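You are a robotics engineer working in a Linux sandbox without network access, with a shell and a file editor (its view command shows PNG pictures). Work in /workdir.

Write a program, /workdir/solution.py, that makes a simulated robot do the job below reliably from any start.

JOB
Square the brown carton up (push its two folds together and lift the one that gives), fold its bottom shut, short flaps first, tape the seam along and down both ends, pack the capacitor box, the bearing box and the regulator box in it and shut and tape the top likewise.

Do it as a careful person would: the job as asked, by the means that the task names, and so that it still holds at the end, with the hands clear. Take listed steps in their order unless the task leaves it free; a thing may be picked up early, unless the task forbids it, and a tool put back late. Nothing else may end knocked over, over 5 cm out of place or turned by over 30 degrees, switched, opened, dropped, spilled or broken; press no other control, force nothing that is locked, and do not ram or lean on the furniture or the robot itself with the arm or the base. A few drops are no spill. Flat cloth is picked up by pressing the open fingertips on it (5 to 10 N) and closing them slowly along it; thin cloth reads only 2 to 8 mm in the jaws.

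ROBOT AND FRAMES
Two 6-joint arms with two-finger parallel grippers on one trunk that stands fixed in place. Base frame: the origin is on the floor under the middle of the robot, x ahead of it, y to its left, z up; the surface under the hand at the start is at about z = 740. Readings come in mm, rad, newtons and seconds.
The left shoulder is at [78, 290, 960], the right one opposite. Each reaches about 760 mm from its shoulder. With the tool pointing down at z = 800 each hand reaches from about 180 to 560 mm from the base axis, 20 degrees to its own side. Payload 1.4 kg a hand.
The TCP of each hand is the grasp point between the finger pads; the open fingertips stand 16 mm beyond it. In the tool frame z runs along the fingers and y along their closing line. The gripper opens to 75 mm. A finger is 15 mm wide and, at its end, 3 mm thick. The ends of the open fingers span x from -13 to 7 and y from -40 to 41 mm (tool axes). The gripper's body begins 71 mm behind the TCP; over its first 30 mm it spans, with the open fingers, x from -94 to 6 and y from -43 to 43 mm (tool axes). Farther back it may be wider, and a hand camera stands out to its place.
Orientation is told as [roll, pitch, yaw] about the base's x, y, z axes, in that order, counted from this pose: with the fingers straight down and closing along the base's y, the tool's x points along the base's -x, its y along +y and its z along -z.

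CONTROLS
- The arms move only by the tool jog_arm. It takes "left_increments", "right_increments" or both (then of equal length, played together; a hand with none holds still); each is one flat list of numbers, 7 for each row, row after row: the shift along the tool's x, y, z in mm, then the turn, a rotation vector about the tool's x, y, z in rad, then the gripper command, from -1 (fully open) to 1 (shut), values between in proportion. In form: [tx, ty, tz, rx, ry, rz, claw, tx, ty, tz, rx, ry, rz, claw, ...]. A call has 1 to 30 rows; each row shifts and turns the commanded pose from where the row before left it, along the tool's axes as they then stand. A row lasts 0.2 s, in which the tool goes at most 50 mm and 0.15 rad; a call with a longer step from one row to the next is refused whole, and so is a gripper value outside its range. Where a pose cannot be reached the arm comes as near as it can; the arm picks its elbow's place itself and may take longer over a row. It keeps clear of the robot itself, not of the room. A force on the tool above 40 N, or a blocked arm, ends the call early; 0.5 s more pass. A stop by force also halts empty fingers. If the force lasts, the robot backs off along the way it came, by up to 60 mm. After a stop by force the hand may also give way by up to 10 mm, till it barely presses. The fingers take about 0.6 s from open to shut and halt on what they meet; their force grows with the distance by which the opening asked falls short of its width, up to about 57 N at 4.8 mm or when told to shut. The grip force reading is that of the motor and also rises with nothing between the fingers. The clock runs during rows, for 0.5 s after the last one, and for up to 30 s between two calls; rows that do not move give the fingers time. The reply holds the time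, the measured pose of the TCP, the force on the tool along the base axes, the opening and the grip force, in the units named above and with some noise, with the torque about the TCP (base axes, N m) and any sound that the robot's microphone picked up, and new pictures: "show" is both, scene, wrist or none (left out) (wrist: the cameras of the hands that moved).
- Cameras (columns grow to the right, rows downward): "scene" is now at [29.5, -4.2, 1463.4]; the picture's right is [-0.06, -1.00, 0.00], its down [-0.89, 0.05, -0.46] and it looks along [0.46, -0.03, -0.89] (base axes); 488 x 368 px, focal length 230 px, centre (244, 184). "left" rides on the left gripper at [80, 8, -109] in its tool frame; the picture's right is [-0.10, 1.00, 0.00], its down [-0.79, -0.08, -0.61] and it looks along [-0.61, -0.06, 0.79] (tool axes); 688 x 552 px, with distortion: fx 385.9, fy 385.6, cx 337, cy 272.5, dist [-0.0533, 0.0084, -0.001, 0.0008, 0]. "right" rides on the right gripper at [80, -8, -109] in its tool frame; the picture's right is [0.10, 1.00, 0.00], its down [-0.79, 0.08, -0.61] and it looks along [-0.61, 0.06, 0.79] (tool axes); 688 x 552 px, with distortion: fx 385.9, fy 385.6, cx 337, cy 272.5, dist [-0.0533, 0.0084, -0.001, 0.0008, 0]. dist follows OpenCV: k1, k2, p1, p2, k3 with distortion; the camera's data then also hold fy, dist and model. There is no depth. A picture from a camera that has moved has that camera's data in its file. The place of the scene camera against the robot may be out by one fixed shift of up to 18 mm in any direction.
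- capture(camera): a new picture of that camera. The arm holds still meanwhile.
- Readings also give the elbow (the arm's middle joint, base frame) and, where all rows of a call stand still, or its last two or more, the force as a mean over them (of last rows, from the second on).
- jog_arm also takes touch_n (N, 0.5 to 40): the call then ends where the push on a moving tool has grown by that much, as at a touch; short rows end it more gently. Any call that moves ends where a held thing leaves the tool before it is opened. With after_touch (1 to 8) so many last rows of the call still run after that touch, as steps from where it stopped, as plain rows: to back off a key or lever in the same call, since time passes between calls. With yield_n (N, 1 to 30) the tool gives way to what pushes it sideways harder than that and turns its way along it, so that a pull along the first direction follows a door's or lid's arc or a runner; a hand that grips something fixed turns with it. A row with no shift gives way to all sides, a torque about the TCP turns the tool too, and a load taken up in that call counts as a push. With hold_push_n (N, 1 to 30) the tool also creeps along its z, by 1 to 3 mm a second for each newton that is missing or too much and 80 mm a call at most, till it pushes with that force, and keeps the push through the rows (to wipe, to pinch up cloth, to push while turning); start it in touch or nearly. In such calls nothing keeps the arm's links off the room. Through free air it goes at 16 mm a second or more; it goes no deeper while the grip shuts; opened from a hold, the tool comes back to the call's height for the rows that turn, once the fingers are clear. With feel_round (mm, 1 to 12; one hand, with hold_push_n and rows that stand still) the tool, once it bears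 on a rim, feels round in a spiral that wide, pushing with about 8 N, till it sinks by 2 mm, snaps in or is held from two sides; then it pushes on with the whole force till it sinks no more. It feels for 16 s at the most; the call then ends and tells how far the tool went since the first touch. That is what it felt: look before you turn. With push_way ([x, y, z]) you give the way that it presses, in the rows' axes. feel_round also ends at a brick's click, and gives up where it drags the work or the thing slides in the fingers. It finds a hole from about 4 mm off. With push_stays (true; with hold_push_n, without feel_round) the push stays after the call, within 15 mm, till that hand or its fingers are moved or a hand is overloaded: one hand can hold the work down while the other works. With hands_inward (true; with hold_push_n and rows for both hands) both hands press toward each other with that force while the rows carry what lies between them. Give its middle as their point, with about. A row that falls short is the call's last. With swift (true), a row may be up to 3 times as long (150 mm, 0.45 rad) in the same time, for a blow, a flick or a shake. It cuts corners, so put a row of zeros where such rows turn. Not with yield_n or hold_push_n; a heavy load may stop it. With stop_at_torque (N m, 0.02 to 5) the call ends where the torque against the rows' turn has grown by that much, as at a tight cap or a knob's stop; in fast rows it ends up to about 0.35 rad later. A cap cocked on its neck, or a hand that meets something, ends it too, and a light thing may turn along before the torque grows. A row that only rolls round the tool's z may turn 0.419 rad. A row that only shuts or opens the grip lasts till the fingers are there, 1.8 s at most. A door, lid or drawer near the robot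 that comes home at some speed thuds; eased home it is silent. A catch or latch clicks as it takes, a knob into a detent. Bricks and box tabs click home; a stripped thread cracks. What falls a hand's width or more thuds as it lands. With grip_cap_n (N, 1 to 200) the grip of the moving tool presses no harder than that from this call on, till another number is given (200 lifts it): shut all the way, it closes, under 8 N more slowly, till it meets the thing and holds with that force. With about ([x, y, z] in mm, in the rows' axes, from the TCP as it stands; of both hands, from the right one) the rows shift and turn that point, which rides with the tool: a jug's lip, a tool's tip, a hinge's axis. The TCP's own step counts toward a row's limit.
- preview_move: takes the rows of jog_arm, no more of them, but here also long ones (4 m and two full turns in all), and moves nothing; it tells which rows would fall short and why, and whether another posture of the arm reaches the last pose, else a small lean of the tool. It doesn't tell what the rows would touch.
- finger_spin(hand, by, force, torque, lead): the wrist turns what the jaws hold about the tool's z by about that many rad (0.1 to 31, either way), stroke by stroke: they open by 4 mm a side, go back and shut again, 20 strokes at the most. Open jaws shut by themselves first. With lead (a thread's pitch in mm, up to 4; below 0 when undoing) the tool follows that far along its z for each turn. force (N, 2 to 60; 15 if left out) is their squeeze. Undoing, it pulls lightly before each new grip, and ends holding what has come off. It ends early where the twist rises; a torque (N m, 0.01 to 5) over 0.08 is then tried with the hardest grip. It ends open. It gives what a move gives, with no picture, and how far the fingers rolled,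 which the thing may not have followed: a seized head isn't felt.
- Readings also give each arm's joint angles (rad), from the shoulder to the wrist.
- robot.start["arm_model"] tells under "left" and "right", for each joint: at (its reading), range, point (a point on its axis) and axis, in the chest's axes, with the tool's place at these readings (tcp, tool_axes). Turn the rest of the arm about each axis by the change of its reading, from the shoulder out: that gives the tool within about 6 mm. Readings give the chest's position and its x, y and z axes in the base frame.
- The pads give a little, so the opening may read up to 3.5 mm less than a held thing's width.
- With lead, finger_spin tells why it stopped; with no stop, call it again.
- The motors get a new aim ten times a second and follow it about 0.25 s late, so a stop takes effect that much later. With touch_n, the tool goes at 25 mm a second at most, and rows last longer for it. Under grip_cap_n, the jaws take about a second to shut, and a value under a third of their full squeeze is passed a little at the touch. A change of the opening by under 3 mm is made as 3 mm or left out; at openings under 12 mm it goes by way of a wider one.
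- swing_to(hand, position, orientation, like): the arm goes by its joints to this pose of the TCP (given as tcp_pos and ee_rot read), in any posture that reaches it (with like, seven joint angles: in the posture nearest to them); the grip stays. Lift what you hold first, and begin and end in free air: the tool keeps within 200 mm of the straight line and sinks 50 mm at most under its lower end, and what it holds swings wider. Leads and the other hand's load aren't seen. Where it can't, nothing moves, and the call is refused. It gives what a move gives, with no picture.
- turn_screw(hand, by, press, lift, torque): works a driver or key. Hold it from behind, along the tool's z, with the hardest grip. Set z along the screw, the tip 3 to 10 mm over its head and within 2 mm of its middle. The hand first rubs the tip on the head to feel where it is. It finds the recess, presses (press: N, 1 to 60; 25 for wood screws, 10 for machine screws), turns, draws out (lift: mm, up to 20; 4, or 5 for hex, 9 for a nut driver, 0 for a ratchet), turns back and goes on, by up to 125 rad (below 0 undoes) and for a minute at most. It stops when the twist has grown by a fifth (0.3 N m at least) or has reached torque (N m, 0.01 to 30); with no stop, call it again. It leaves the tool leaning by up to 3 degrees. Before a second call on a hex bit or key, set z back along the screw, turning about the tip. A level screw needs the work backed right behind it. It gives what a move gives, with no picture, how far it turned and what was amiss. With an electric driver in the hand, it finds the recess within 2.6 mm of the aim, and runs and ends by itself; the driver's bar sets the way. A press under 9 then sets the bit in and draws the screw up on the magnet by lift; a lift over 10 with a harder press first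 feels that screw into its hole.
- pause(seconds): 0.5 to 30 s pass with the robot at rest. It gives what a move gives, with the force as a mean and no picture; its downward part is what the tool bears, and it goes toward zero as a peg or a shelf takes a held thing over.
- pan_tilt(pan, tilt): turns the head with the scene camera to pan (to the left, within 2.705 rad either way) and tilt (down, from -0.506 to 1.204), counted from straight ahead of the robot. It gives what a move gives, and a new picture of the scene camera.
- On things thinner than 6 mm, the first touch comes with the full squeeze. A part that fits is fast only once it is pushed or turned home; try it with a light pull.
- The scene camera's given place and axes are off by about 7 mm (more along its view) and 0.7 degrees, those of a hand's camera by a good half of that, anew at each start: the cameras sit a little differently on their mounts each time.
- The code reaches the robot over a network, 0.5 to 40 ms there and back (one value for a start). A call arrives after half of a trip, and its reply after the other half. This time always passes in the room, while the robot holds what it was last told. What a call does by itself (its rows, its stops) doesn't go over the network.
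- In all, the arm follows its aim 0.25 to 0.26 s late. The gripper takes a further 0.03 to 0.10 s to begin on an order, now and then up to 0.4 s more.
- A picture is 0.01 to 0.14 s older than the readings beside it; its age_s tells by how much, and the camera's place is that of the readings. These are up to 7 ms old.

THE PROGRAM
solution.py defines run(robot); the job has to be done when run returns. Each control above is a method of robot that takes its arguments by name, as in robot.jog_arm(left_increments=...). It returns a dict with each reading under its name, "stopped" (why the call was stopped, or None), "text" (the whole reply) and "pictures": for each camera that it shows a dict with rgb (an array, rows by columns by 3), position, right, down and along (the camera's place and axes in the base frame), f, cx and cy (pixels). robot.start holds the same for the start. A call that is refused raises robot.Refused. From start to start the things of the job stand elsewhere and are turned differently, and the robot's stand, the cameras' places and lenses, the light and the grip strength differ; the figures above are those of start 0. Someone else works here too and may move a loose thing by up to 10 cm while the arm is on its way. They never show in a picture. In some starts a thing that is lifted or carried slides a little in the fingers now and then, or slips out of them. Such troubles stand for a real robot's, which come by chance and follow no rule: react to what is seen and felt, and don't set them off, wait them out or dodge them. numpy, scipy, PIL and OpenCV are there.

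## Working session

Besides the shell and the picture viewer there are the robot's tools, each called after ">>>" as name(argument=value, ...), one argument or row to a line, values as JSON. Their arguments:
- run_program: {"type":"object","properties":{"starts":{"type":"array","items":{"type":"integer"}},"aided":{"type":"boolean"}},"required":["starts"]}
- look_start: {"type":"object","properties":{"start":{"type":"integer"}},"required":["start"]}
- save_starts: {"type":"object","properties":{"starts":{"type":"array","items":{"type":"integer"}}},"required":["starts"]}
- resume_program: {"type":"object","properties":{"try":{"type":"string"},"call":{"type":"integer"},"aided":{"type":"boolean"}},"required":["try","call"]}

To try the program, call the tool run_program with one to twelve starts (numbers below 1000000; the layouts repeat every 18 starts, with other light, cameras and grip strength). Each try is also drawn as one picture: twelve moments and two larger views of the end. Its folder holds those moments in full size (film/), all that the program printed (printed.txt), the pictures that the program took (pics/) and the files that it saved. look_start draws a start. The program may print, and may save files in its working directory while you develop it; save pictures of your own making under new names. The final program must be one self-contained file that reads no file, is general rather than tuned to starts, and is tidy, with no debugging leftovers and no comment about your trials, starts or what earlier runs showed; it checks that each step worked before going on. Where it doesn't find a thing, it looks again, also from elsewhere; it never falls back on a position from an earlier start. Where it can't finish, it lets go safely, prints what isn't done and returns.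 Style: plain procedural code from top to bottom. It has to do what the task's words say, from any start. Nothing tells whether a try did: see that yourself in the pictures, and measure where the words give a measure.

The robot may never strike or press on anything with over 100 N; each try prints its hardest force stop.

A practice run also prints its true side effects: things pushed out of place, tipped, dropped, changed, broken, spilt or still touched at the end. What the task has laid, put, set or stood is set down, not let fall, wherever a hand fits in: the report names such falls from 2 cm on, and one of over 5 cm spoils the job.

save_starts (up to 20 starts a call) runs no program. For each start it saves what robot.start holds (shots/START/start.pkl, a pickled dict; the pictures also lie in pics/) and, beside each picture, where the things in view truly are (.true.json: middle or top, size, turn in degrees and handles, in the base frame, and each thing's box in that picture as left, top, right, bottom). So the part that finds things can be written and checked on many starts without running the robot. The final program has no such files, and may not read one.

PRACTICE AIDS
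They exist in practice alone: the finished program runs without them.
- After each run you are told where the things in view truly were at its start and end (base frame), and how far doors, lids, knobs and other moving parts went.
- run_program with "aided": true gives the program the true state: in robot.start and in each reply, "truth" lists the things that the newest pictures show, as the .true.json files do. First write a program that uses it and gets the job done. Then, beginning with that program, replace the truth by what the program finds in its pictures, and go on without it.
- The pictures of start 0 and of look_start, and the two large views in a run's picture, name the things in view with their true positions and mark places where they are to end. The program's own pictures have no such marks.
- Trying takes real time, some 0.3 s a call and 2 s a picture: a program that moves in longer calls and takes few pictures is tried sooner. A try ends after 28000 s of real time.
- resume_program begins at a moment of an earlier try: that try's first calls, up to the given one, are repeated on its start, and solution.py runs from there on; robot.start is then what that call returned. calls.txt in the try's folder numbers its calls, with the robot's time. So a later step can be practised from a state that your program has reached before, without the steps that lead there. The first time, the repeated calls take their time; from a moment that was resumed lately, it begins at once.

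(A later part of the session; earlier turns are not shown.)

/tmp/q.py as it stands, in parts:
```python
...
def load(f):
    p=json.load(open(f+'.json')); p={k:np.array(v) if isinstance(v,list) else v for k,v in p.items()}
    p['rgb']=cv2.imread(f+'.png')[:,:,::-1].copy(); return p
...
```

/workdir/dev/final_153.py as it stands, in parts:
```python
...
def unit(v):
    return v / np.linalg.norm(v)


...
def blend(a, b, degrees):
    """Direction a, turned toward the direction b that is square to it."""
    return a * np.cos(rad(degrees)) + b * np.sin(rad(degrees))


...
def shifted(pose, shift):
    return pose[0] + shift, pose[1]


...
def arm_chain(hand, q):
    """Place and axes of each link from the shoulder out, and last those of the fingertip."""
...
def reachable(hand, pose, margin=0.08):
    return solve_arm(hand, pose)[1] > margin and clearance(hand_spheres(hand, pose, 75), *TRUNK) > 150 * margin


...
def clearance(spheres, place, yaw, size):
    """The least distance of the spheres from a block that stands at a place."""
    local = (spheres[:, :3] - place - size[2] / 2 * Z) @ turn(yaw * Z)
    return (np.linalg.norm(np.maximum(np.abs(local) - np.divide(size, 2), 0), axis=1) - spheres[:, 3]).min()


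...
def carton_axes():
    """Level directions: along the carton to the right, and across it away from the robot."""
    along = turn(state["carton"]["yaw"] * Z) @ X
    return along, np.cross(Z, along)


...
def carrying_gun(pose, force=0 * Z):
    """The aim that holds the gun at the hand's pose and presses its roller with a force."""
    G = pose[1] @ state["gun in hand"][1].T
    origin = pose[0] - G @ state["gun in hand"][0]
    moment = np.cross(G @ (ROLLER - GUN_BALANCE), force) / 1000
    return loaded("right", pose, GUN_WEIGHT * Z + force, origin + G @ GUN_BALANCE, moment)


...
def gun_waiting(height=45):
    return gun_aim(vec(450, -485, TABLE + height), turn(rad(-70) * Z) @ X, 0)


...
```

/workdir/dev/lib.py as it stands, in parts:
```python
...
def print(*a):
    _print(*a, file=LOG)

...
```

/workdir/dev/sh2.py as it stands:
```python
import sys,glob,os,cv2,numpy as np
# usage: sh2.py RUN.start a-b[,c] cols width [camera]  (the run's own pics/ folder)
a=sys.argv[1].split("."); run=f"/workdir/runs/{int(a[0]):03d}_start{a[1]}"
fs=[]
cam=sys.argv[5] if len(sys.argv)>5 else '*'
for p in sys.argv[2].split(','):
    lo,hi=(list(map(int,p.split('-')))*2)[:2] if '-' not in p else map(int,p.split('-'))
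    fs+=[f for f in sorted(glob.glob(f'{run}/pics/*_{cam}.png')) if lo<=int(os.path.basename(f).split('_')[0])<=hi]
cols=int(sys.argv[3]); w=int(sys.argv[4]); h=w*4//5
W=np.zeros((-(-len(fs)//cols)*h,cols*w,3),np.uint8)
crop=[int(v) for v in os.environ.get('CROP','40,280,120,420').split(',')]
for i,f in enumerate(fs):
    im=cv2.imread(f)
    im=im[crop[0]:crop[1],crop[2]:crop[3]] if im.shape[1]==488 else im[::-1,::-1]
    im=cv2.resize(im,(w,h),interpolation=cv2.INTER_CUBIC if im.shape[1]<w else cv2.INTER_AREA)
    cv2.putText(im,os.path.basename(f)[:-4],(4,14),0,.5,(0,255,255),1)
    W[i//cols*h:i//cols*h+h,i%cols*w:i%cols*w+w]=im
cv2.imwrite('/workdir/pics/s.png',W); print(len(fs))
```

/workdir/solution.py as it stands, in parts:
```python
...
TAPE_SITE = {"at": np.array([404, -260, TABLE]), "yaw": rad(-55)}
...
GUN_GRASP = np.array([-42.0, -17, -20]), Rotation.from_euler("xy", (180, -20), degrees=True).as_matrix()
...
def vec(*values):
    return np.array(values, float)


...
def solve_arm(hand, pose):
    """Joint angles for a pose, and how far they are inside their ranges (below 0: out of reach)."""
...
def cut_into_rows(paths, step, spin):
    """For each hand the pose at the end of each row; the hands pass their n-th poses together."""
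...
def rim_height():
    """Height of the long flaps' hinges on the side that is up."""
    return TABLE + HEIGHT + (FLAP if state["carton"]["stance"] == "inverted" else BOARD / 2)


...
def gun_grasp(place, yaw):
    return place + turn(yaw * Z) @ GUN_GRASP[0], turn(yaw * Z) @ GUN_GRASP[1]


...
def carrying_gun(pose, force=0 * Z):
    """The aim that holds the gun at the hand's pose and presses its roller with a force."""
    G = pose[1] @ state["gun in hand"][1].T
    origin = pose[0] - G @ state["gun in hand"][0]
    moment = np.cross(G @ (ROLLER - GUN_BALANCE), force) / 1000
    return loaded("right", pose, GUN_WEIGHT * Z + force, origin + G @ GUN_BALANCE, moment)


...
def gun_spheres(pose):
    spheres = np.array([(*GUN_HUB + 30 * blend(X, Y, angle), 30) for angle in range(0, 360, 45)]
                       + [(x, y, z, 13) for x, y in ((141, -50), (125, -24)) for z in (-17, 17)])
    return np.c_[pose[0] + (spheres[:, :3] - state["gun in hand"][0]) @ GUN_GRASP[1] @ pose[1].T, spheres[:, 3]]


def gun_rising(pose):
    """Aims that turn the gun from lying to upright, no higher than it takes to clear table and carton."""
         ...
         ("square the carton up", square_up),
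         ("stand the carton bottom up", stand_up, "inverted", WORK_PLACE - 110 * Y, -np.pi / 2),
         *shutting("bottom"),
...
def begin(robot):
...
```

```bash
cd /workdir && sed -n 1,62p solution.py; sed -n 474,479p solution.py; sed -n 565,578p solution.py; sed -n 1237,1318p solution.py
```

```text
"""Squares up a flat carton, shuts and tapes its bottom, packs three boxes and shuts and tapes its top.

Lengths are in mm, forces in N, moments in N m. A hand's pose is (fingertip position, tool axes).
"""
import itertools
import re
from functools import partial

import cv2
import numpy as np
from scipy.optimize import least_squares, minimize
from scipy.spatial.transform import Rotation

X, Y, Z = np.eye(3)
rad = np.radians
TABLE = 740.0

SIDE = {"left": 1.0, "right": -1.0}
DOWN = np.diag([-1.0, 1.0, -1.0])
AHEAD = np.array([[0.0, 0, 1], [0, 1, 0], [-1, 0, 0]])
TIP = 16 * Z
JOINT_LOW = np.array([-2.583, -1.535, 0.035, -1.535, 0.035, -2.059])
JOINT_HIGH = np.array([3.019, 2.059, 3.054, 1.535, 3.106, 2.059])
JOINT_STIFFNESS = np.array([80.0, 80, 80, 10, 10, 10])
TRUNK, AROUND_TRUNK = (870 * Z, 0, (316, 820, 23)), (800 * Z, 0, (366, 870, 100))
SHOULDER_PLATE = np.array([(165, 415, 882), (165, -415, 882), (-100, -415, 882), (-100, 415, 882)])

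LENGTH, WIDTH, HEIGHT, FLAP, BOARD = 220.0, 150.0, 100.6, 76.8, 3.5
SHUT = dict.fromkeys(("near", "far", "left", "right"), 90.0)
KEPT_FOLD, LOCKING_FOLD, CREASED = 0.52, 65.0, 43.0
BOXES = {"capacitor box": (75, 36, 36), "regulator box": (70, 50, 45), "bearing box": (50, 40, 28)}
PACKING_SIDE = {"capacitor box": 1, "bearing box": -1, "regulator box": 0}
BOX_GRIP = 10
STOCK_EDGE = 262.0
HOLD_BACK, PUSH_RADIUS, PINCH_DEPTH = 45.0, 62.0, 19.0
WORK_PLACE = np.array([365, -20, TABLE])
PACKING_SITE = {"at": WORK_PLACE, "yaw": rad(-86)}
TURNING_SITE = {"at": np.array([435, -70, TABLE]), "yaw": rad(-90)}
FAR_CREASE_SITE = {"at": np.array([420, -190, TABLE]), "yaw": rad(-83)}
TAPE_SITE = {"at": np.array([404, -260, TABLE]), "yaw": rad(-55)}
PACK_YAW = rad(-72)

GUN_HALF, GUN_WEIGHT = 29.0, 5.5
GUN_REST = np.array([385, -540, TABLE + GUN_HALF]), rad(30)
GUN_ROLLING_SITE = np.array([405, -538, TABLE + GUN_HALF]), rad(-44)
ROLLER, GUN_BALANCE = np.array([141.5, -50.5, 0]), np.array([10.0, -10, -3])
GUN_HANDLE, GUN_HUB = np.array([-88.0, -17, 0]), np.array([33, 7.5, 0])
GUN_LIES = Rotation.from_euler("zx", ((0, 0), (6.4, 90), (0, 180), (-21, -90), (5, -90), (28, -90), (49, -90)),
                               degrees=True).as_matrix()
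GUN_GRASP = np.array([-42.0, -17, -20]), Rotation.from_euler("xy", (180, -20), degrees=True).as_matrix()

# Hue, its spread and the least saturation, with the table taken as white.
COLOURS = {"card": (31, 11, 0.22), "tape": (29, 10, 0.54), "red": (2, 14, 0.42), "capacitor box": (60, 21, 0.36),
           "bearing box": (218, 25, 0.28), "regulator box": (137, 35, 0.2)}
GLOSSY = "bearing box", "regulator box"
LIGHT_IN_CARTON = np.float32((1.09, 1, 0.84))

state = {}


# ---------------------------------------------------------------- geometry

def inside_table(place):
    """How far a place is from the table's edge; below 0 it is off the table."""
    return cv2.pointPolygonTest(state["table"], (float(place[0]), float(place[1])), True)


def patches(view, colour, height, least):
def find_table(view):
    grid = vec(*itertools.product(range(170, 720, 10), range(-900, 600, 10), [TABLE]))
    columns, rows = project(view, grid).astype(np.float32).T.reshape(2, 55, -1)
    _, saturation, value = cv2.split(view["hsv"])
    grey = (saturation < 0.13) & (abs(value - 0.95) < 0.3) & (view["hidden"] == 0)
    from_above = cv2.remap(grey.astype(np.uint8), columns, rows, cv2.INTER_NEAREST)
    bare = cv2.morphologyEx(from_above, cv2.MORPH_OPEN, np.ones((3, 3)))
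    _, labels, stats, _ = cv2.connectedComponentsWithStats(bare)
    state["bare table"] = grid[((stats[labels, cv2.CC_STAT_AREA] > 400) & (labels > 0)).ravel()]
    require(len(state["bare table"]), "the table is not to be seen")
    state["table"] = cv2.convexHull(state["bare table"][:, :2].astype(np.float32))


def find_clutter(view):
def gun_grasp(place, yaw):
    return place + turn(yaw * Z) @ GUN_GRASP[0], turn(yaw * Z) @ GUN_GRASP[1]


def gun_near(place, yaw):
    return np.linalg.norm((state["gun"][0] - place)[:2]) < 32 and abs(wrapped(heading(state["gun"][1]) - yaw)) < rad(13)


def handle_of(G):
    """Where the resting gun is taken, in its own frame: farther back where the roll stands high before the fingers."""
    return GUN_HANDLE - 25 * X * (G[2, 0] > 0.05)


def lead_gun(path):
    """Takes the resting gun by its handle at the first pose, leads it through the others and lets go."""
    move({"right": route("right", above("right", path[0], 130)) + [above("right", path[0], 75)]}, opening=62)
    offset = gun_offset()
    path = [shifted(pose, offset + max(TABLE + 10 - pose[0][2], 0) * Z) for pose in path]
    move({"right": [shifted(path[0], 40 * Z), path[0]]}, step=20)
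    take_hold("right", "tape gun's handle", 36, leeway=19)
    move({"right": [loaded("right", pose, 3 * Z) for pose in path] + path[-1:]}, step=20, spin=0.1)
    grip("right", 70)
    back = shifted(path[-1], -40 * path[-1][1][:, 2])
    move({"right": [above("right", back, height) for height in (10, 60)]})
    step_aside("right")


def clear_of_roll(pose):
    (place, G), spheres = state["gun"], hand_spheres("right", pose, 30)
    x, y, z = ((spheres[:, :3] - place) @ G - GUN_HUB).T
    room = np.hypot(np.maximum(np.hypot(x, y) - 55, 0), np.maximum(abs(z) - GUN_HALF, 0)) - spheres[:, 3]
    return all(room > 0.11 * np.linalg.norm(spheres[:, :3] - pose[0], axis=1))


def shift_gun(goal, goal_yaw):
    """Slides the gun to a place and turns it toward a direction as far as the wrist allows, or draws it nearer."""
    place, G = state["gun"]
    shift, hub, choices = (goal - place) * (1, 1, 0), place + G @ GUN_HUB, []
    for lean, way, share in itertools.product((0, -10, 10, -20, 20), (1, -1), np.linspace(0, 1, 9)):
        path = []
        for t in np.linspace(0, 1, 6):
            swing = turn(t * share * wrapped(goal_yaw - heading(G)) * Z)
            handle = place + t * (shift + 12 * unit(shift)) + swing @ G @ handle_of(G)
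            out = outward("right", handle)
            pointing = blend(-Z, unit(out), lean + np.interp(np.linalg.norm(out), (460, 680), (0, 50)))
            path.append((handle + 15 * pointing, axes(pointing, way * swing @ G @ X * (1, 1, 0))))
        if clear_of_roll(path[0]) and all(reachable("right", pose, 0.04) for pose in path):
            choices.append((share - abs(lean) / 25, path))
    if choices:
        lead_gun(max(choices, key=lambda choice: choice[0])[1])
    else:
        way = ((340, -480, 0) - hub) * (1, 1, 0)
        draw_nearer("right", hub + (hub[2] - TABLE) * Z, way * min(90 / np.linalg.norm(way), 1), 10)


def roll_gun_over():
    """Rolls the gun about its handle, away from the carton: from its face onto its edge, or off its edge."""
    place, G = state["gun"]
    axis, path = unit(G @ X * (1, 1, 0)), []
    start = axes(blend(-Z, axis, 15 + 25 * max(-G[2, 0], 0)), -axis)
    for angle in rad(np.linspace(0, 72 if G[2, 2] < -0.5 else 54, 7)):
        origin, rolled = resting_gun(turn(angle * axis) @ G, (*(place + 20 * angle * axis)[:2], 0))
        R = turn(angle * axis) @ start
        path.append((origin + rolled @ handle_of(G) + 10 * R[:, 2], R))
    lead_gun(path)


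def bring_gun(site):
    """Gets the gun to lie right side up at a site."""
    for _ in range(10):
        locate_gun()
        face_up = state["gun"][1][2, 2] > 0.5
        goal = site if face_up else GUN_ROLLING_SITE
        if not gun_near(*goal):
            shift_gun(*goal)
        elif face_up:
            return
        else:
            roll_gun_over()
    raise RuntimeError("the tape gun does not come to its place")
```

```bash
cd /workdir && cat > dev/gunpath.py <<'E'
import sys,importlib.util,numpy as np
spec=importlib.util.spec_from_file_location('s',sys.argv[1] if len(sys.argv)>1 else 'solution.py'); s=importlib.util.module_from_spec(spec); spec.loader.exec_module(s)
import pickle,glob
class Rb: pass
r=Rb(); r.start=pickle.load(open(sorted(glob.glob('shots/*/start.pkl'))[0],'rb')); r.Refused=Exception
s.begin(r)
st=s.state
st['carton'].update(stance='bottom up',at=s.vec(*s.TAPE_SITE[0][:2],s.TABLE),yaw=s.TAPE_SITE[1],flaps=dict(s.SHUT))
st['gun in hand']=s.GUN_GRASP
pose=s.gun_grasp(*s.GUN_REST)
np.set_printoptions(precision=2,suppress=True,linewidth=200)
for flaps in (90,0):
  st['carton']['flaps'].update(near=flaps,far=flaps)
  print('rim',s.rim_height())
  path=s.gun_rising(pose)
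  for p,R in path:
    G=R@s.GUN_GRASP[1].T; o=p-G@s.GUN_GRASP[0]
    sp=s.gun_spheres((p,R))
    print(p.round(),'balance',(o+G@s.GUN_BALANCE).round(),'roller',(o+G@s.ROLLER).round(),'low',round((sp[:,2]-sp[:,3]).min()-s.TABLE),'q',s.solve_arm('right',(p,R))[0])
  st['aim']['right']=path[0]
  print(len(s.cut_into_rows({'right':path},30,0.145)['right']))
E
python3 dev/gunpath.py
```

```text
Traceback (most recent call last):
  File "/workdir/dev/gunpath.py", line 8, in <module>
    st['carton'].update(stance='bottom up',at=s.vec(*s.TAPE_SITE[0][:2],s.TABLE),yaw=s.TAPE_SITE[1],flaps=dict(s.SHUT))
                                                     ~~~~~~~~~~~^^^
KeyError: 0
```

```bash
cd /workdir && sed -n 1065,1069p solution.py; sed -i "s/at=s.vec(\*s.TAPE_SITE\[0\]\[:2\],s.TABLE),yaw=s.TAPE_SITE\[1\]/at=s.TAPE_SITE['at'],yaw=s.TAPE_SITE['yaw']/" dev/gunpath.py; python3 dev/gunpath.py
```

```text
def rim_height():
    """Height of the long flaps' hinges on the side that is up."""
    return TABLE + HEIGHT + (FLAP if state["carton"]["stance"] == "inverted" else BOARD / 2)


rim 842.35
[ 373. -576.  821.] balance [ 412. -544.  842.] roller [ 546. -514.  858.] low 74 q [-1.01  0.62  1.75  0.72  1.14  1.62]
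[ 389. -568.  840.] balance [ 417. -525.  860.] roller [ 536. -462.  887.] low 84 q [-0.98  0.58  1.77  0.64  1.08  1.39]
[ 402. -560.  907.] balance [ 417. -509.  923.] roller [ 515. -417.  953.] low 138 q [-0.96  0.46  1.69  0.75  1.01  1.17]
[ 413. -552.  943.] balance [ 415. -497.  952.] roller [ 487. -382.  974.] low 155 q [-0.93  0.41  1.64  0.75  0.95  0.95]
[ 424. -545.  959.] balance [ 414. -490.  956.] roller [ 457. -360.  963.] low 151 q [-0.91  0.38  1.65  0.68  0.89  0.72]
[ 434. -539.  984.] balance [ 414. -489.  969.] roller [ 431. -354.  952.] low 155 q [-0.89  0.34  1.62  0.65  0.83  0.5 ]
[ 444. -534. 1020.] balance [ 419. -494.  992.] roller [ 414. -363.  947.] low 170 q [-0.86  0.3   1.56  0.66  0.77  0.28]
[ 455. -530. 1047.] balance [ 428. -502. 1008.] roller [ 410. -387.  934.] low 173 q [-0.84  0.27  1.52  0.63  0.71  0.06]
[ 467. -525. 1066.] balance [ 443. -512. 1018.] roller [ 420. -421.  917.] low 163 q [-0.81  0.24  1.52  0.56  0.65 -0.17]
[ 479. -520.  998.] balance [ 462. -522.  946.] roller [ 444. -462.  823.] low 71 q [-0.79  0.25  1.84  0.14  0.58 -0.39]
[ 491. -513. 1003.] balance [ 483. -529.  951.] roller [ 480. -502.  816.] low 62 q [-0.77  0.23  1.91 -0.01  0.52 -0.61]
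31
rim 842.35
[ 373. -576.  821.] balance [ 412. -544.  842.] roller [ 546. -514.  858.] low 74 q [-1.01  0.62  1.75  0.72  1.14  1.62]
[ 389. -568.  840.] balance [ 417. -525.  860.] roller [ 536. -462.  887.] low 84 q [-0.98  0.58  1.77  0.64  1.08  1.39]
[ 402. -560.  987.] balance [ 417. -509. 1003.] roller [ 515. -417. 1033.] low 218 q [-0.96  0.4   1.45  1.04  1.01  1.17]
[ 413. -552. 1013.] balance [ 415. -497. 1022.] roller [ 487. -382. 1044.] low 225 q [-0.93  0.38  1.41  1.02  0.95  0.95]
[ 424. -545. 1029.] balance [ 414. -490. 1026.] roller [ 457. -360. 1033.] low 221 q [-0.91  0.35  1.4   0.95  0.89  0.72]
[ 434. -539. 1064.] balance [ 414. -489. 1049.] roller [ 431. -354. 1032.] low 235 q [-0.89  0.34  1.3   0.97  0.83  0.5 ]
[ 444. -534. 1100.] balance [ 419. -494. 1072.] roller [ 414. -363. 1027.] low 250 q [-0.86  0.34  1.18  1.    0.77  0.28]
[ 455. -530. 1127.] balance [ 428. -502. 1088.] roller [ 410. -387. 1014.] low 253 q [-0.84  0.34  1.11  0.98  0.71  0.06]
[ 467. -525. 1146.] balance [ 443. -512. 1098.] roller [ 420. -421.  997.] low 243 q [-0.81  0.32  1.1   0.91  0.65 -0.17]
[ 479. -520.  998.] balance [ 462. -522.  946.] roller [ 444. -462.  823.] low 71 q [-0.79  0.25  1.84  0.14  0.58 -0.39]
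[ 491. -513. 1003.] balance [ 483. -529.  951.] roller [ 480. -502.  816.] low 62 q [-0.77  0.23  1.91 -0.01  0.52 -0.61]
35
```

```bash
cd /workdir && ls runs/157_start222/pics; CROP=20,368,60,488 python3 dev/sh2.py 157.222 0-999 3 500
```

```text
384_scene.json
384_scene.png
385_left.json
385_left.png
386_right.json
386_right.png
3
```

View /workdir/pics/s.png

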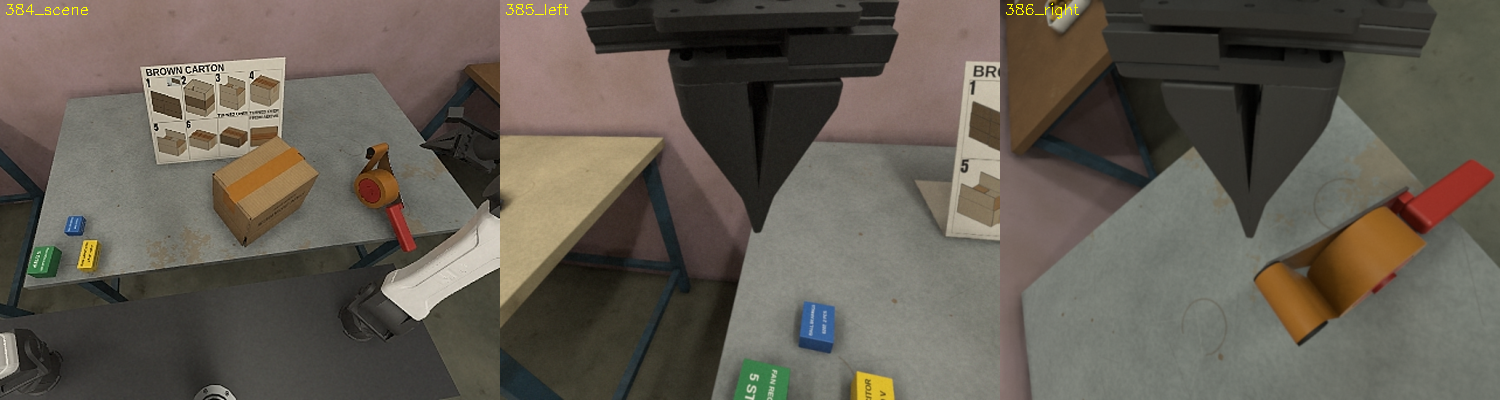

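```bash
cd /workdir && sed -n 197,203p solution.py; sed -n 647,716p solution.py; sed -n 1030,1064p solution.py; sed -n 1207,1235p solution.py; sed -n 1727,1746p solution.py; CROP=60,300,120,440 python3 dev/sh2.py 156.222 239-317 5 300 scene
```

```text
def clearance(spheres, place, yaw, size):
    """The least distance of the spheres from a block that stands at a place."""
    local = (spheres[:, :3] - place - size[2] / 2 * Z) @ turn(yaw * Z)
    return (np.linalg.norm(np.maximum(np.abs(local) - np.divide(size, 2), 0), axis=1) - spheres[:, 3]).min()


# ---------------------------------------------------------------- moving
def carton_in(view, **changes):
    """The carton's place, direction and skew."""
    carton, kinds = dict(state["carton"], **changes), []
    for skew in {carton["skew"], max(carton["skew"], rad(70))}:
        middle = np.vstack([corners for _, corners in carton_shape(carton, (0, 0, 0, skew))]).mean(0)
        guesses = [(*(place - turn(yaw * Z) @ middle)[:2], yaw, skew)
                   for place in patches(view, "card", middle[2], 12000)
                   for yaw in carton["yaw"] + rad(np.arange(-45, 46, 15))]
        if "at" in carton:
            guesses.append((*carton["at"][:2], carton["yaw"], skew))
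        kinds.append((None, partial(carton_shape, carton), guesses))
    _, numbers, share = best_fit(view, kinds, (12, 12, 0.08, 0.1), (0, 0, 0, 0.001))
    return dict(at=vec(*numbers[:2], TABLE), yaw=numbers[2], skew=numbers[3]) if share > 0.3 else None


def gun_in(view):
    """Place and axes of the gun, on whichever side it rests. The tape on the carton does not count."""
    for _, corners in known_carton():
        cv2.fillConvexPoly(evidence(view, "tape"), cv2.convexHull(project(view, corners).astype(np.int32)), -0.1)
    kinds = []
    for lie in GUN_LIES:
        handle = resting_gun(lie, (0, 0, 0))[0] + lie @ GUN_HANDLE
        guesses = [(*(place - turn(yaw * Z) @ handle)[:2], yaw) for place in patches(view, "red", handle[2], 900)
                   for yaw in rad(np.arange(-180, 180, 10))]
        kinds.append((lie, partial(resting_gun_shape, view, lie), guesses))
    lie, numbers, share = best_fit(view, kinds, (8, 8, 0.1))
    if share < 0.14:
        return None
    place, G = resting_gun(lie, numbers)
    in_picture = len(sample(view, view["hidden"], place + vec(GUN_HANDLE, GUN_HUB, ROLLER) @ G.T)) == 3
    return (place, G) if in_picture else None


def look_at_carton():
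    state["carton"].update(search("carton", carton_in))


def confirm_carton():
    """With the hands close by, makes sure that the carton is still where it was seen."""
    view = look("scene")
    seen = carton_in(view)
    require(seen, "the carton was moved")
    (here, area), (there, _) = agreement(view, known_carton()), agreement(view, known_carton(**seen))
    shift = np.linalg.norm(seen["at"] - state["carton"]["at"])
    require(shift < 16 or there - here < 0.05 * area, "the carton was moved")


def offset_in(view, hand, thing, shape, limit, pivot=0 * Z):
    """The shift at the fingertips and the turn by which the camera of a hand sees a thing off its expected place.

    What the picture leaves open is put down to a turn about the pivot, which is counted from the fingertips.
    """
    shift, twist, share = displacement(view, shape, pose_of(hand)[0] + pivot)
    shift = shift + pivot - twist @ pivot
    least = 0.2 if hand in state["holding"] else 0.4
    require(share > least and np.linalg.norm(shift) < limit, f"the {thing} was moved")
    return shift, twist


def carton_offset(hand, pivot=0 * Z):
    """The carton's offset as a hand sees it. A box in the fingers speaks neither for nor against card behind it."""
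    view = look(hand)
    if "box in hand" in state:
        (name, size, grasp, Q), (tip, R) = state["box in hand"], pose_of("left")
        (_, corners), = box_shape(name, np.add(size, 5), (0, 0, 0, -2))
        outline = project(view, tip + (corners - grasp) @ Q @ R.T)
        cv2.fillConvexPoly(evidence(view, "card"), cv2.convexHull(outline.astype(np.int32)), 0.05)
    return offset_in(view, hand, "carton", known_carton(), 35, pivot)


def lead_carton(path, step, twist=0.0):
    """Takes the carton between two fingertips on its end walls and leads their midpoint along (place, direction)s."""
    def station(middle, yaw, force, spare=0, rise=0):
        along, aims = turn(yaw * Z) @ X, {}
        for hand, side in SIDE.items():
            tip = middle - side * (LENGTH / 2 + BOARD + spare) * along + rise * Z
            aims[hand] = poker(hand, tip, turn(side * twist * Z) @ along, side * 38, side * force * along)
        return aims

    first, last = path[0], path[-1]
    over, beside = station(*first, 0, 45, 90), station(*first, 0, 25)
    move({hand: route(hand, over[hand], beside[hand]) for hand in SIDE}, opening=0)
    confirm_carton()
    move(together(station(*first, 0), station(*first, 8)), step=10)
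    move(together(*(station(*numbers, 8) for numbers in path), station(*last, 0), station(*last, 0, 25)),
         step=step, spin=0.1)
    move({hand: route(hand, station(*last, 0, 45, 90)[hand], aside(hand)) for hand in SIDE})


def slide_carton(site):
    look_at_carton()
    at, yaw = state["carton"]["at"], state["carton"]["yaw"]
    lead_carton([(at + way * (site["at"] - at) + (rim_height() - TABLE - 35) * Z, yaw + way * (site["yaw"] - yaw))
                 for way in np.linspace(0, 1, 5)], 20)
    look_at_carton()
    require(carton_near(site, 25), "the carton did not come along")


def carton_near(site, limit):
    carton = state["carton"]
    return np.linalg.norm(carton["at"] - site["at"]) < limit and abs(carton["yaw"] - site["yaw"]) < limit / 150


# ---------------------------------------------------------------- flaps

def crease_long_flap(name):
    """Pinches the left end of a long flap and folds it down, so that it stays leaning over the carton."""
    look_at_carton()
    flaps, side = state["carton"]["flaps"], 1 if name == "far" else -1
    if flaps[name]:
        return
    if clearance(hand_spheres("left", flap_pinch(side, -30, 60, 0), 45), *TRUNK) < 25:
        rest_gun()
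        slide_carton(FAR_CREASE_SITE)
    move({"left": route("left", flap_pinch(side, -40, 100, 0)) + [flap_pinch(side, -30, 60, 0)]}, opening=45)
    confirm_carton()

    # Fingers that miss the flap go deeper; those that butt on the other flap's edge take it nearer to its hinge.
    depth, radius = PINCH_DEPTH, 58
    for _ in range(3):
        move({"left": [flap_pinch(side, depth, radius, 0)]}, step=20)
        if grip("left", 0, grip_cap_n=200) < 1:
            depth += 13
        else:
            flaps[name] = roll_long_flap(side, depth, radius)
            depth, radius = depth - 6, 48
        grip("left", 30)
        if flaps[name]:
            break
    move({"left": [shifted(flap_pinch(side, -27, 60, flaps[name]), 8 * X)]})
    require(flaps[name], f"the {name} long flap did not fold")


# ---------------------------------------------------------------- the tape gun
def shutting(side):
    return [(f"fold the short flaps of the {side}", fold_short_flaps),
            (f"take the tape gun for the {side}", take_gun),
            (f"fold the far long flap of the {side}", crease_long_flap, "far"),
            (f"fold the near long flap of the {side}", crease_long_flap, "near"),
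            (f"tape the {side}", tape_seam),
            (f"lay the tape gun down after the {side}", rest_gun),
            (f"slide the carton back after the {side}", slide_carton, TURNING_SITE)]


STEPS = [("find the things", survey),
         ("clear the work place", clear_work_place),
         ("square the carton up", square_up),
         ("stand the carton bottom up", stand_up, "inverted", WORK_PLACE - 110 * Y, -np.pi / 2),
         *shutting("bottom"),
         ("lay the carton on its side", lay_on_side),
         ("stand the carton upright", stand_up, "upright", WORK_PLACE, PACK_YAW),
         *((f"pack the {name}", pack_box, name) for name in PACKING_SIDE),
         *shutting("top"),
         ("put the tape gun back", return_gun)]
15
```

View /workdir/pics/s.png

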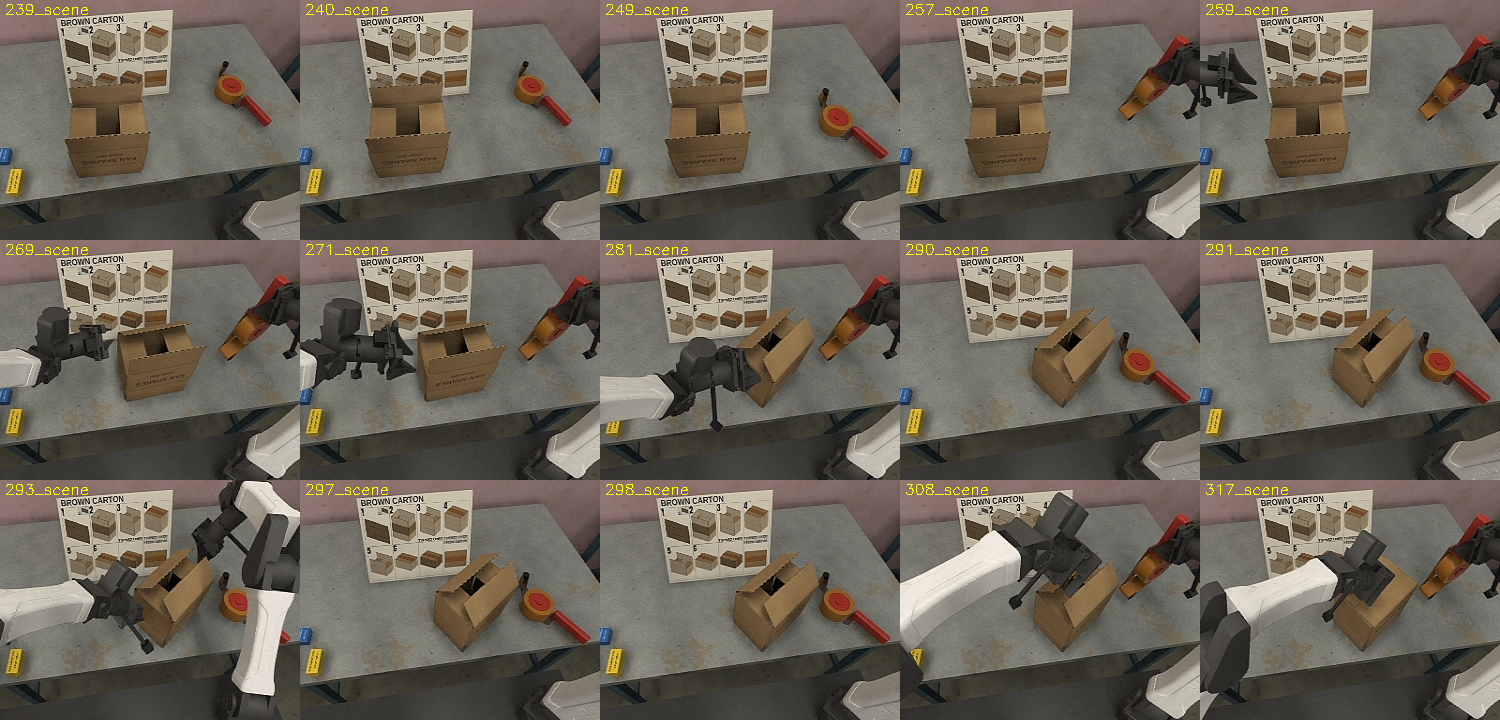

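```bash
cd /workdir && cat > dev/gunpath2.py <<'E'
import sys,importlib.util,numpy as np,pickle,glob,json
spec=importlib.util.spec_from_file_location('s','dev/final_153.py'); s=importlib.util.module_from_spec(spec); spec.loader.exec_module(s)
class Rb: pass
r=Rb(); r.start=pickle.load(open(sorted(glob.glob('shots/*/start.pkl'))[0],'rb')); r.Refused=Exception
s.begin(r); st=s.state
st['carton'].update(stance='inverted',at=s.TAPE_SITE['at'],yaw=s.TAPE_SITE['yaw'],flaps=dict(s.SHUT))
st['gun in hand']=s.GUN_GRASP
pose=s.gun_grasp(*s.GUN_REST)
np.set_printoptions(precision=2,suppress=True,linewidth=200)
X,Y,Z=s.X,s.Y,s.Z
start,end=(s.solve_arm("right",aim)[0] for aim in (s.carrying_gun(s.shifted(pose,50*Z)),s.gun_waiting()))
bulk=230,160,240
for name,away in (('along',s.carton_axes()[0]),('45',s.unit(X-Y)),('-y',-Y),('30',s.blend(X,-Y,30))):
  print(name)
  for q in np.linspace(start,end,11):
    aim=s.arm_chain('right',q)[-1]
    sp=s.gun_spheres(s.shifted(aim,-40*Z)); low=(sp[:,2]-sp[:,3]).min()-s.TABLE
    c0=s.clearance(sp,st['carton']['at'],st['carton']['yaw'],bulk)
    for d in range(0,300,5):
        a=s.shifted(aim,d*away)
        if s.clearance(s.gun_spheres(s.shifted(a,-40*Z)),st['carton']['at'],st['carton']['yaw'],bulk)>30: break
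    p,R=a; G=R@s.GUN_GRASP[1].T; o=p-G@s.GUN_GRASP[0]
    print(round(low),round(c0),'side',d,'balance',(o+G@s.GUN_BALANCE).round(),s.reachable('right',a),s.solve_arm('right',a)[0])
E
python3 dev/gunpath2.py; ls shots | tr '\n' ' '
```

```text
along
34 62 side 0 balance [ 412. -544.  842.] True [-1.01  0.62  1.75  0.72  1.14  1.62]
44 39 side 0 balance [ 417. -525.  860.] True [-0.98  0.58  1.77  0.64  1.08  1.39]
48 22 side 10 balance [ 423. -517.  873.] True [-0.96  0.57  1.73  0.59  1.01  1.17]
45 4 side 30 balance [ 433. -522.  882.] True [-0.94  0.61  1.63  0.56  0.95  0.94]
41 -13 side 60 balance [ 448. -540.  886.] True [-0.92  0.68  1.47  0.56  0.89  0.72]
35 -13 side 80 balance [ 460. -555.  889.] True [-0.9   0.72  1.36  0.54  0.82  0.49]
30 -13 side 80 balance [ 465. -559.  892.] True [-0.88  0.68  1.39  0.47  0.76  0.26]
23 -11 side 60 balance [ 463. -551.  898.] True [-0.85  0.57  1.54  0.33  0.7   0.04]
13 11 side 25 balance [ 457. -532.  908.] True [-0.82  0.4   1.75  0.18  0.64 -0.18]
11 57 side 0 balance [ 462. -522.  926.] True [-0.79  0.27  1.89  0.07  0.58 -0.39]
22 111 side 0 balance [ 483. -529.  951.] True [-0.77  0.23  1.91 -0.01  0.52 -0.61]
45
34 62 side 0 balance [ 412. -544.  842.] True [-1.01  0.62  1.75  0.72  1.14  1.62]
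44 39 side 0 balance [ 417. -525.  860.] True [-0.98  0.58  1.77  0.64  1.08  1.39]
48 22 side 15 balance [ 428. -520.  873.] True [-0.95  0.59  1.71  0.6   1.02  1.18]
45 4 side 30 balance [ 437. -518.  882.] True [-0.92  0.6   1.64  0.55  0.96  0.96]
41 -13 side 60 balance [ 456. -533.  886.] True [-0.89  0.67  1.48  0.54  0.9   0.74]
35 -13 side 80 balance [ 471. -546.  889.] True [-0.87  0.71  1.37  0.51  0.84  0.52]
30 -13 side 80 balance [ 475. -550.  892.] True [-0.85  0.68  1.4   0.43  0.78  0.29]
23 -11 side 65 balance [ 474. -548.  898.] True [-0.83  0.58  1.52  0.32  0.71  0.06]
13 11 side 25 balance [ 460. -530.  908.] True [-0.81  0.4   1.76  0.17  0.65 -0.17]
11 57 side 0 balance [ 462. -522.  926.] True [-0.79  0.27  1.89  0.07  0.58 -0.39]
22 111 side 0 balance [ 483. -529.  951.] True [-0.77  0.23  1.91 -0.01  0.52 -0.61]
-y
34 62 side 0 balance [ 412. -544.  842.] True [-1.01  0.62  1.75  0.72  1.14  1.62]
44 39 side 0 balance [ 417. -525.  860.] True [-0.98  0.58  1.77  0.64  1.08  1.39]
48 22 side 10 balance [ 417. -519.  873.] True [-0.97  0.57  1.74  0.6   1.01  1.15]
45 4 side 35 balance [ 415. -532.  882.] True [-0.98  0.61  1.63  0.6   0.94  0.89]
41 -13 side 70 balance [ 414. -560.  886.] True [-1.01  0.68  1.45  0.65  0.85  0.61]
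35 -13 side 90 balance [ 414. -579.  889.] True [-1.01  0.71  1.36  0.65  0.77  0.35]
30 -13 side 85 balance [ 419. -579.  892.] True [-0.98  0.65  1.41  0.56  0.7   0.13]
23 -11 side 55 balance [ 428. -557.  898.] True [-0.92  0.51  1.61  0.38  0.65 -0.05]
13 11 side 20 balance [ 443. -532.  908.] True [-0.85  0.37  1.79  0.2   0.62 -0.21]
11 57 side 0 balance [ 462. -522.  926.] True [-0.79  0.27  1.89  0.07  0.58 -0.39]
22 111 side 0 balance [ 483. -529.  951.] True [-0.77  0.23  1.91 -0.01  0.52 -0.61]
30
34 62 side 0 balance [ 412. -544.  842.] True [-1.01  0.62  1.75  0.72  1.14  1.62]
44 39 side 0 balance [ 417. -525.  860.] True [-0.98  0.58  1.77  0.64  1.08  1.39]
48 22 side 15 balance [ 430. -517.  873.] True [-0.94  0.58  1.71  0.59  1.02  1.19]
45 4 side 30 balance [ 441. -512.  882.] True [-0.91  0.59  1.66  0.53  0.96  0.98]
41 -13 side 65 balance [ 470. -523.  886.] True [-0.86  0.67  1.49  0.51  0.91  0.79]
35 -13 side 85 balance [ 488. -532.  889.] True [-0.82  0.71  1.39  0.47  0.86  0.57]
30 -13 side 90 balance [ 497. -539.  892.] True [-0.8   0.69  1.38  0.4   0.81  0.35]
23 -11 side 70 balance [ 489. -537.  898.] True [-0.79  0.59  1.52  0.28  0.74  0.11]
13 11 side 30 balance [ 469. -527.  908.] True [-0.79  0.41  1.74  0.16  0.66 -0.14]
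11 57 side 0 balance [ 462. -522.  926.] True [-0.79  0.27  1.89  0.07  0.58 -0.39]
22 111 side 0 balance [ 483. -529.  951.] True [-0.77  0.23  1.91 -0.01  0.52 -0.61]
0 1 10 11 12 13 14 15 16 17 2 3 4 5 6 7 8 9 
```

```bash
cd /workdir && cat > dev/edges.py <<'E'
import glob,json,cv2,numpy as np,os
tiles=[]
ds=sorted(glob.glob('runs/153_start*'))+sorted(glob.glob('runs/156_start*'))[:6]
for d in ds:
    f=sorted(glob.glob(d+'/pics/*_scene.png'),key=lambda f:int(os.path.basename(f).split('_')[0]))[-1]
    j=json.load(open(f[:-3]+'json')); im=cv2.imread(f)
    xs=np.arange(900,100,-4.); ys=np.arange(0,-1000,-4.)
    P=np.stack(np.broadcast_arrays(xs[:,None],ys[None],740.),-1)-j['position']
    z=P@j['along']; u=P@j['right']/z*j['f']+j['cx']; v=P@j['down']/z*j['f']+j['cy']
    t=cv2.remap(im,u.astype('f4'),v.astype('f4'),cv2.INTER_LINEAR)
    for (x,y),c in (((414,-490),(255,0,0)),((475,-560),(0,200,0))): cv2.circle(t,(int(-y/4),int((900-x)/4)),25,c,1)
    cv2.putText(t,d[-3:],(3,15),0,.55,(0,0,255),2); tiles.append(t)
cv2.imwrite('pics/t.png',np.vstack([np.hstack(tiles[i:i+6]) for i in range(0,18,6)]))
E
python3 dev/edges.py
```

```text
(no output)
```

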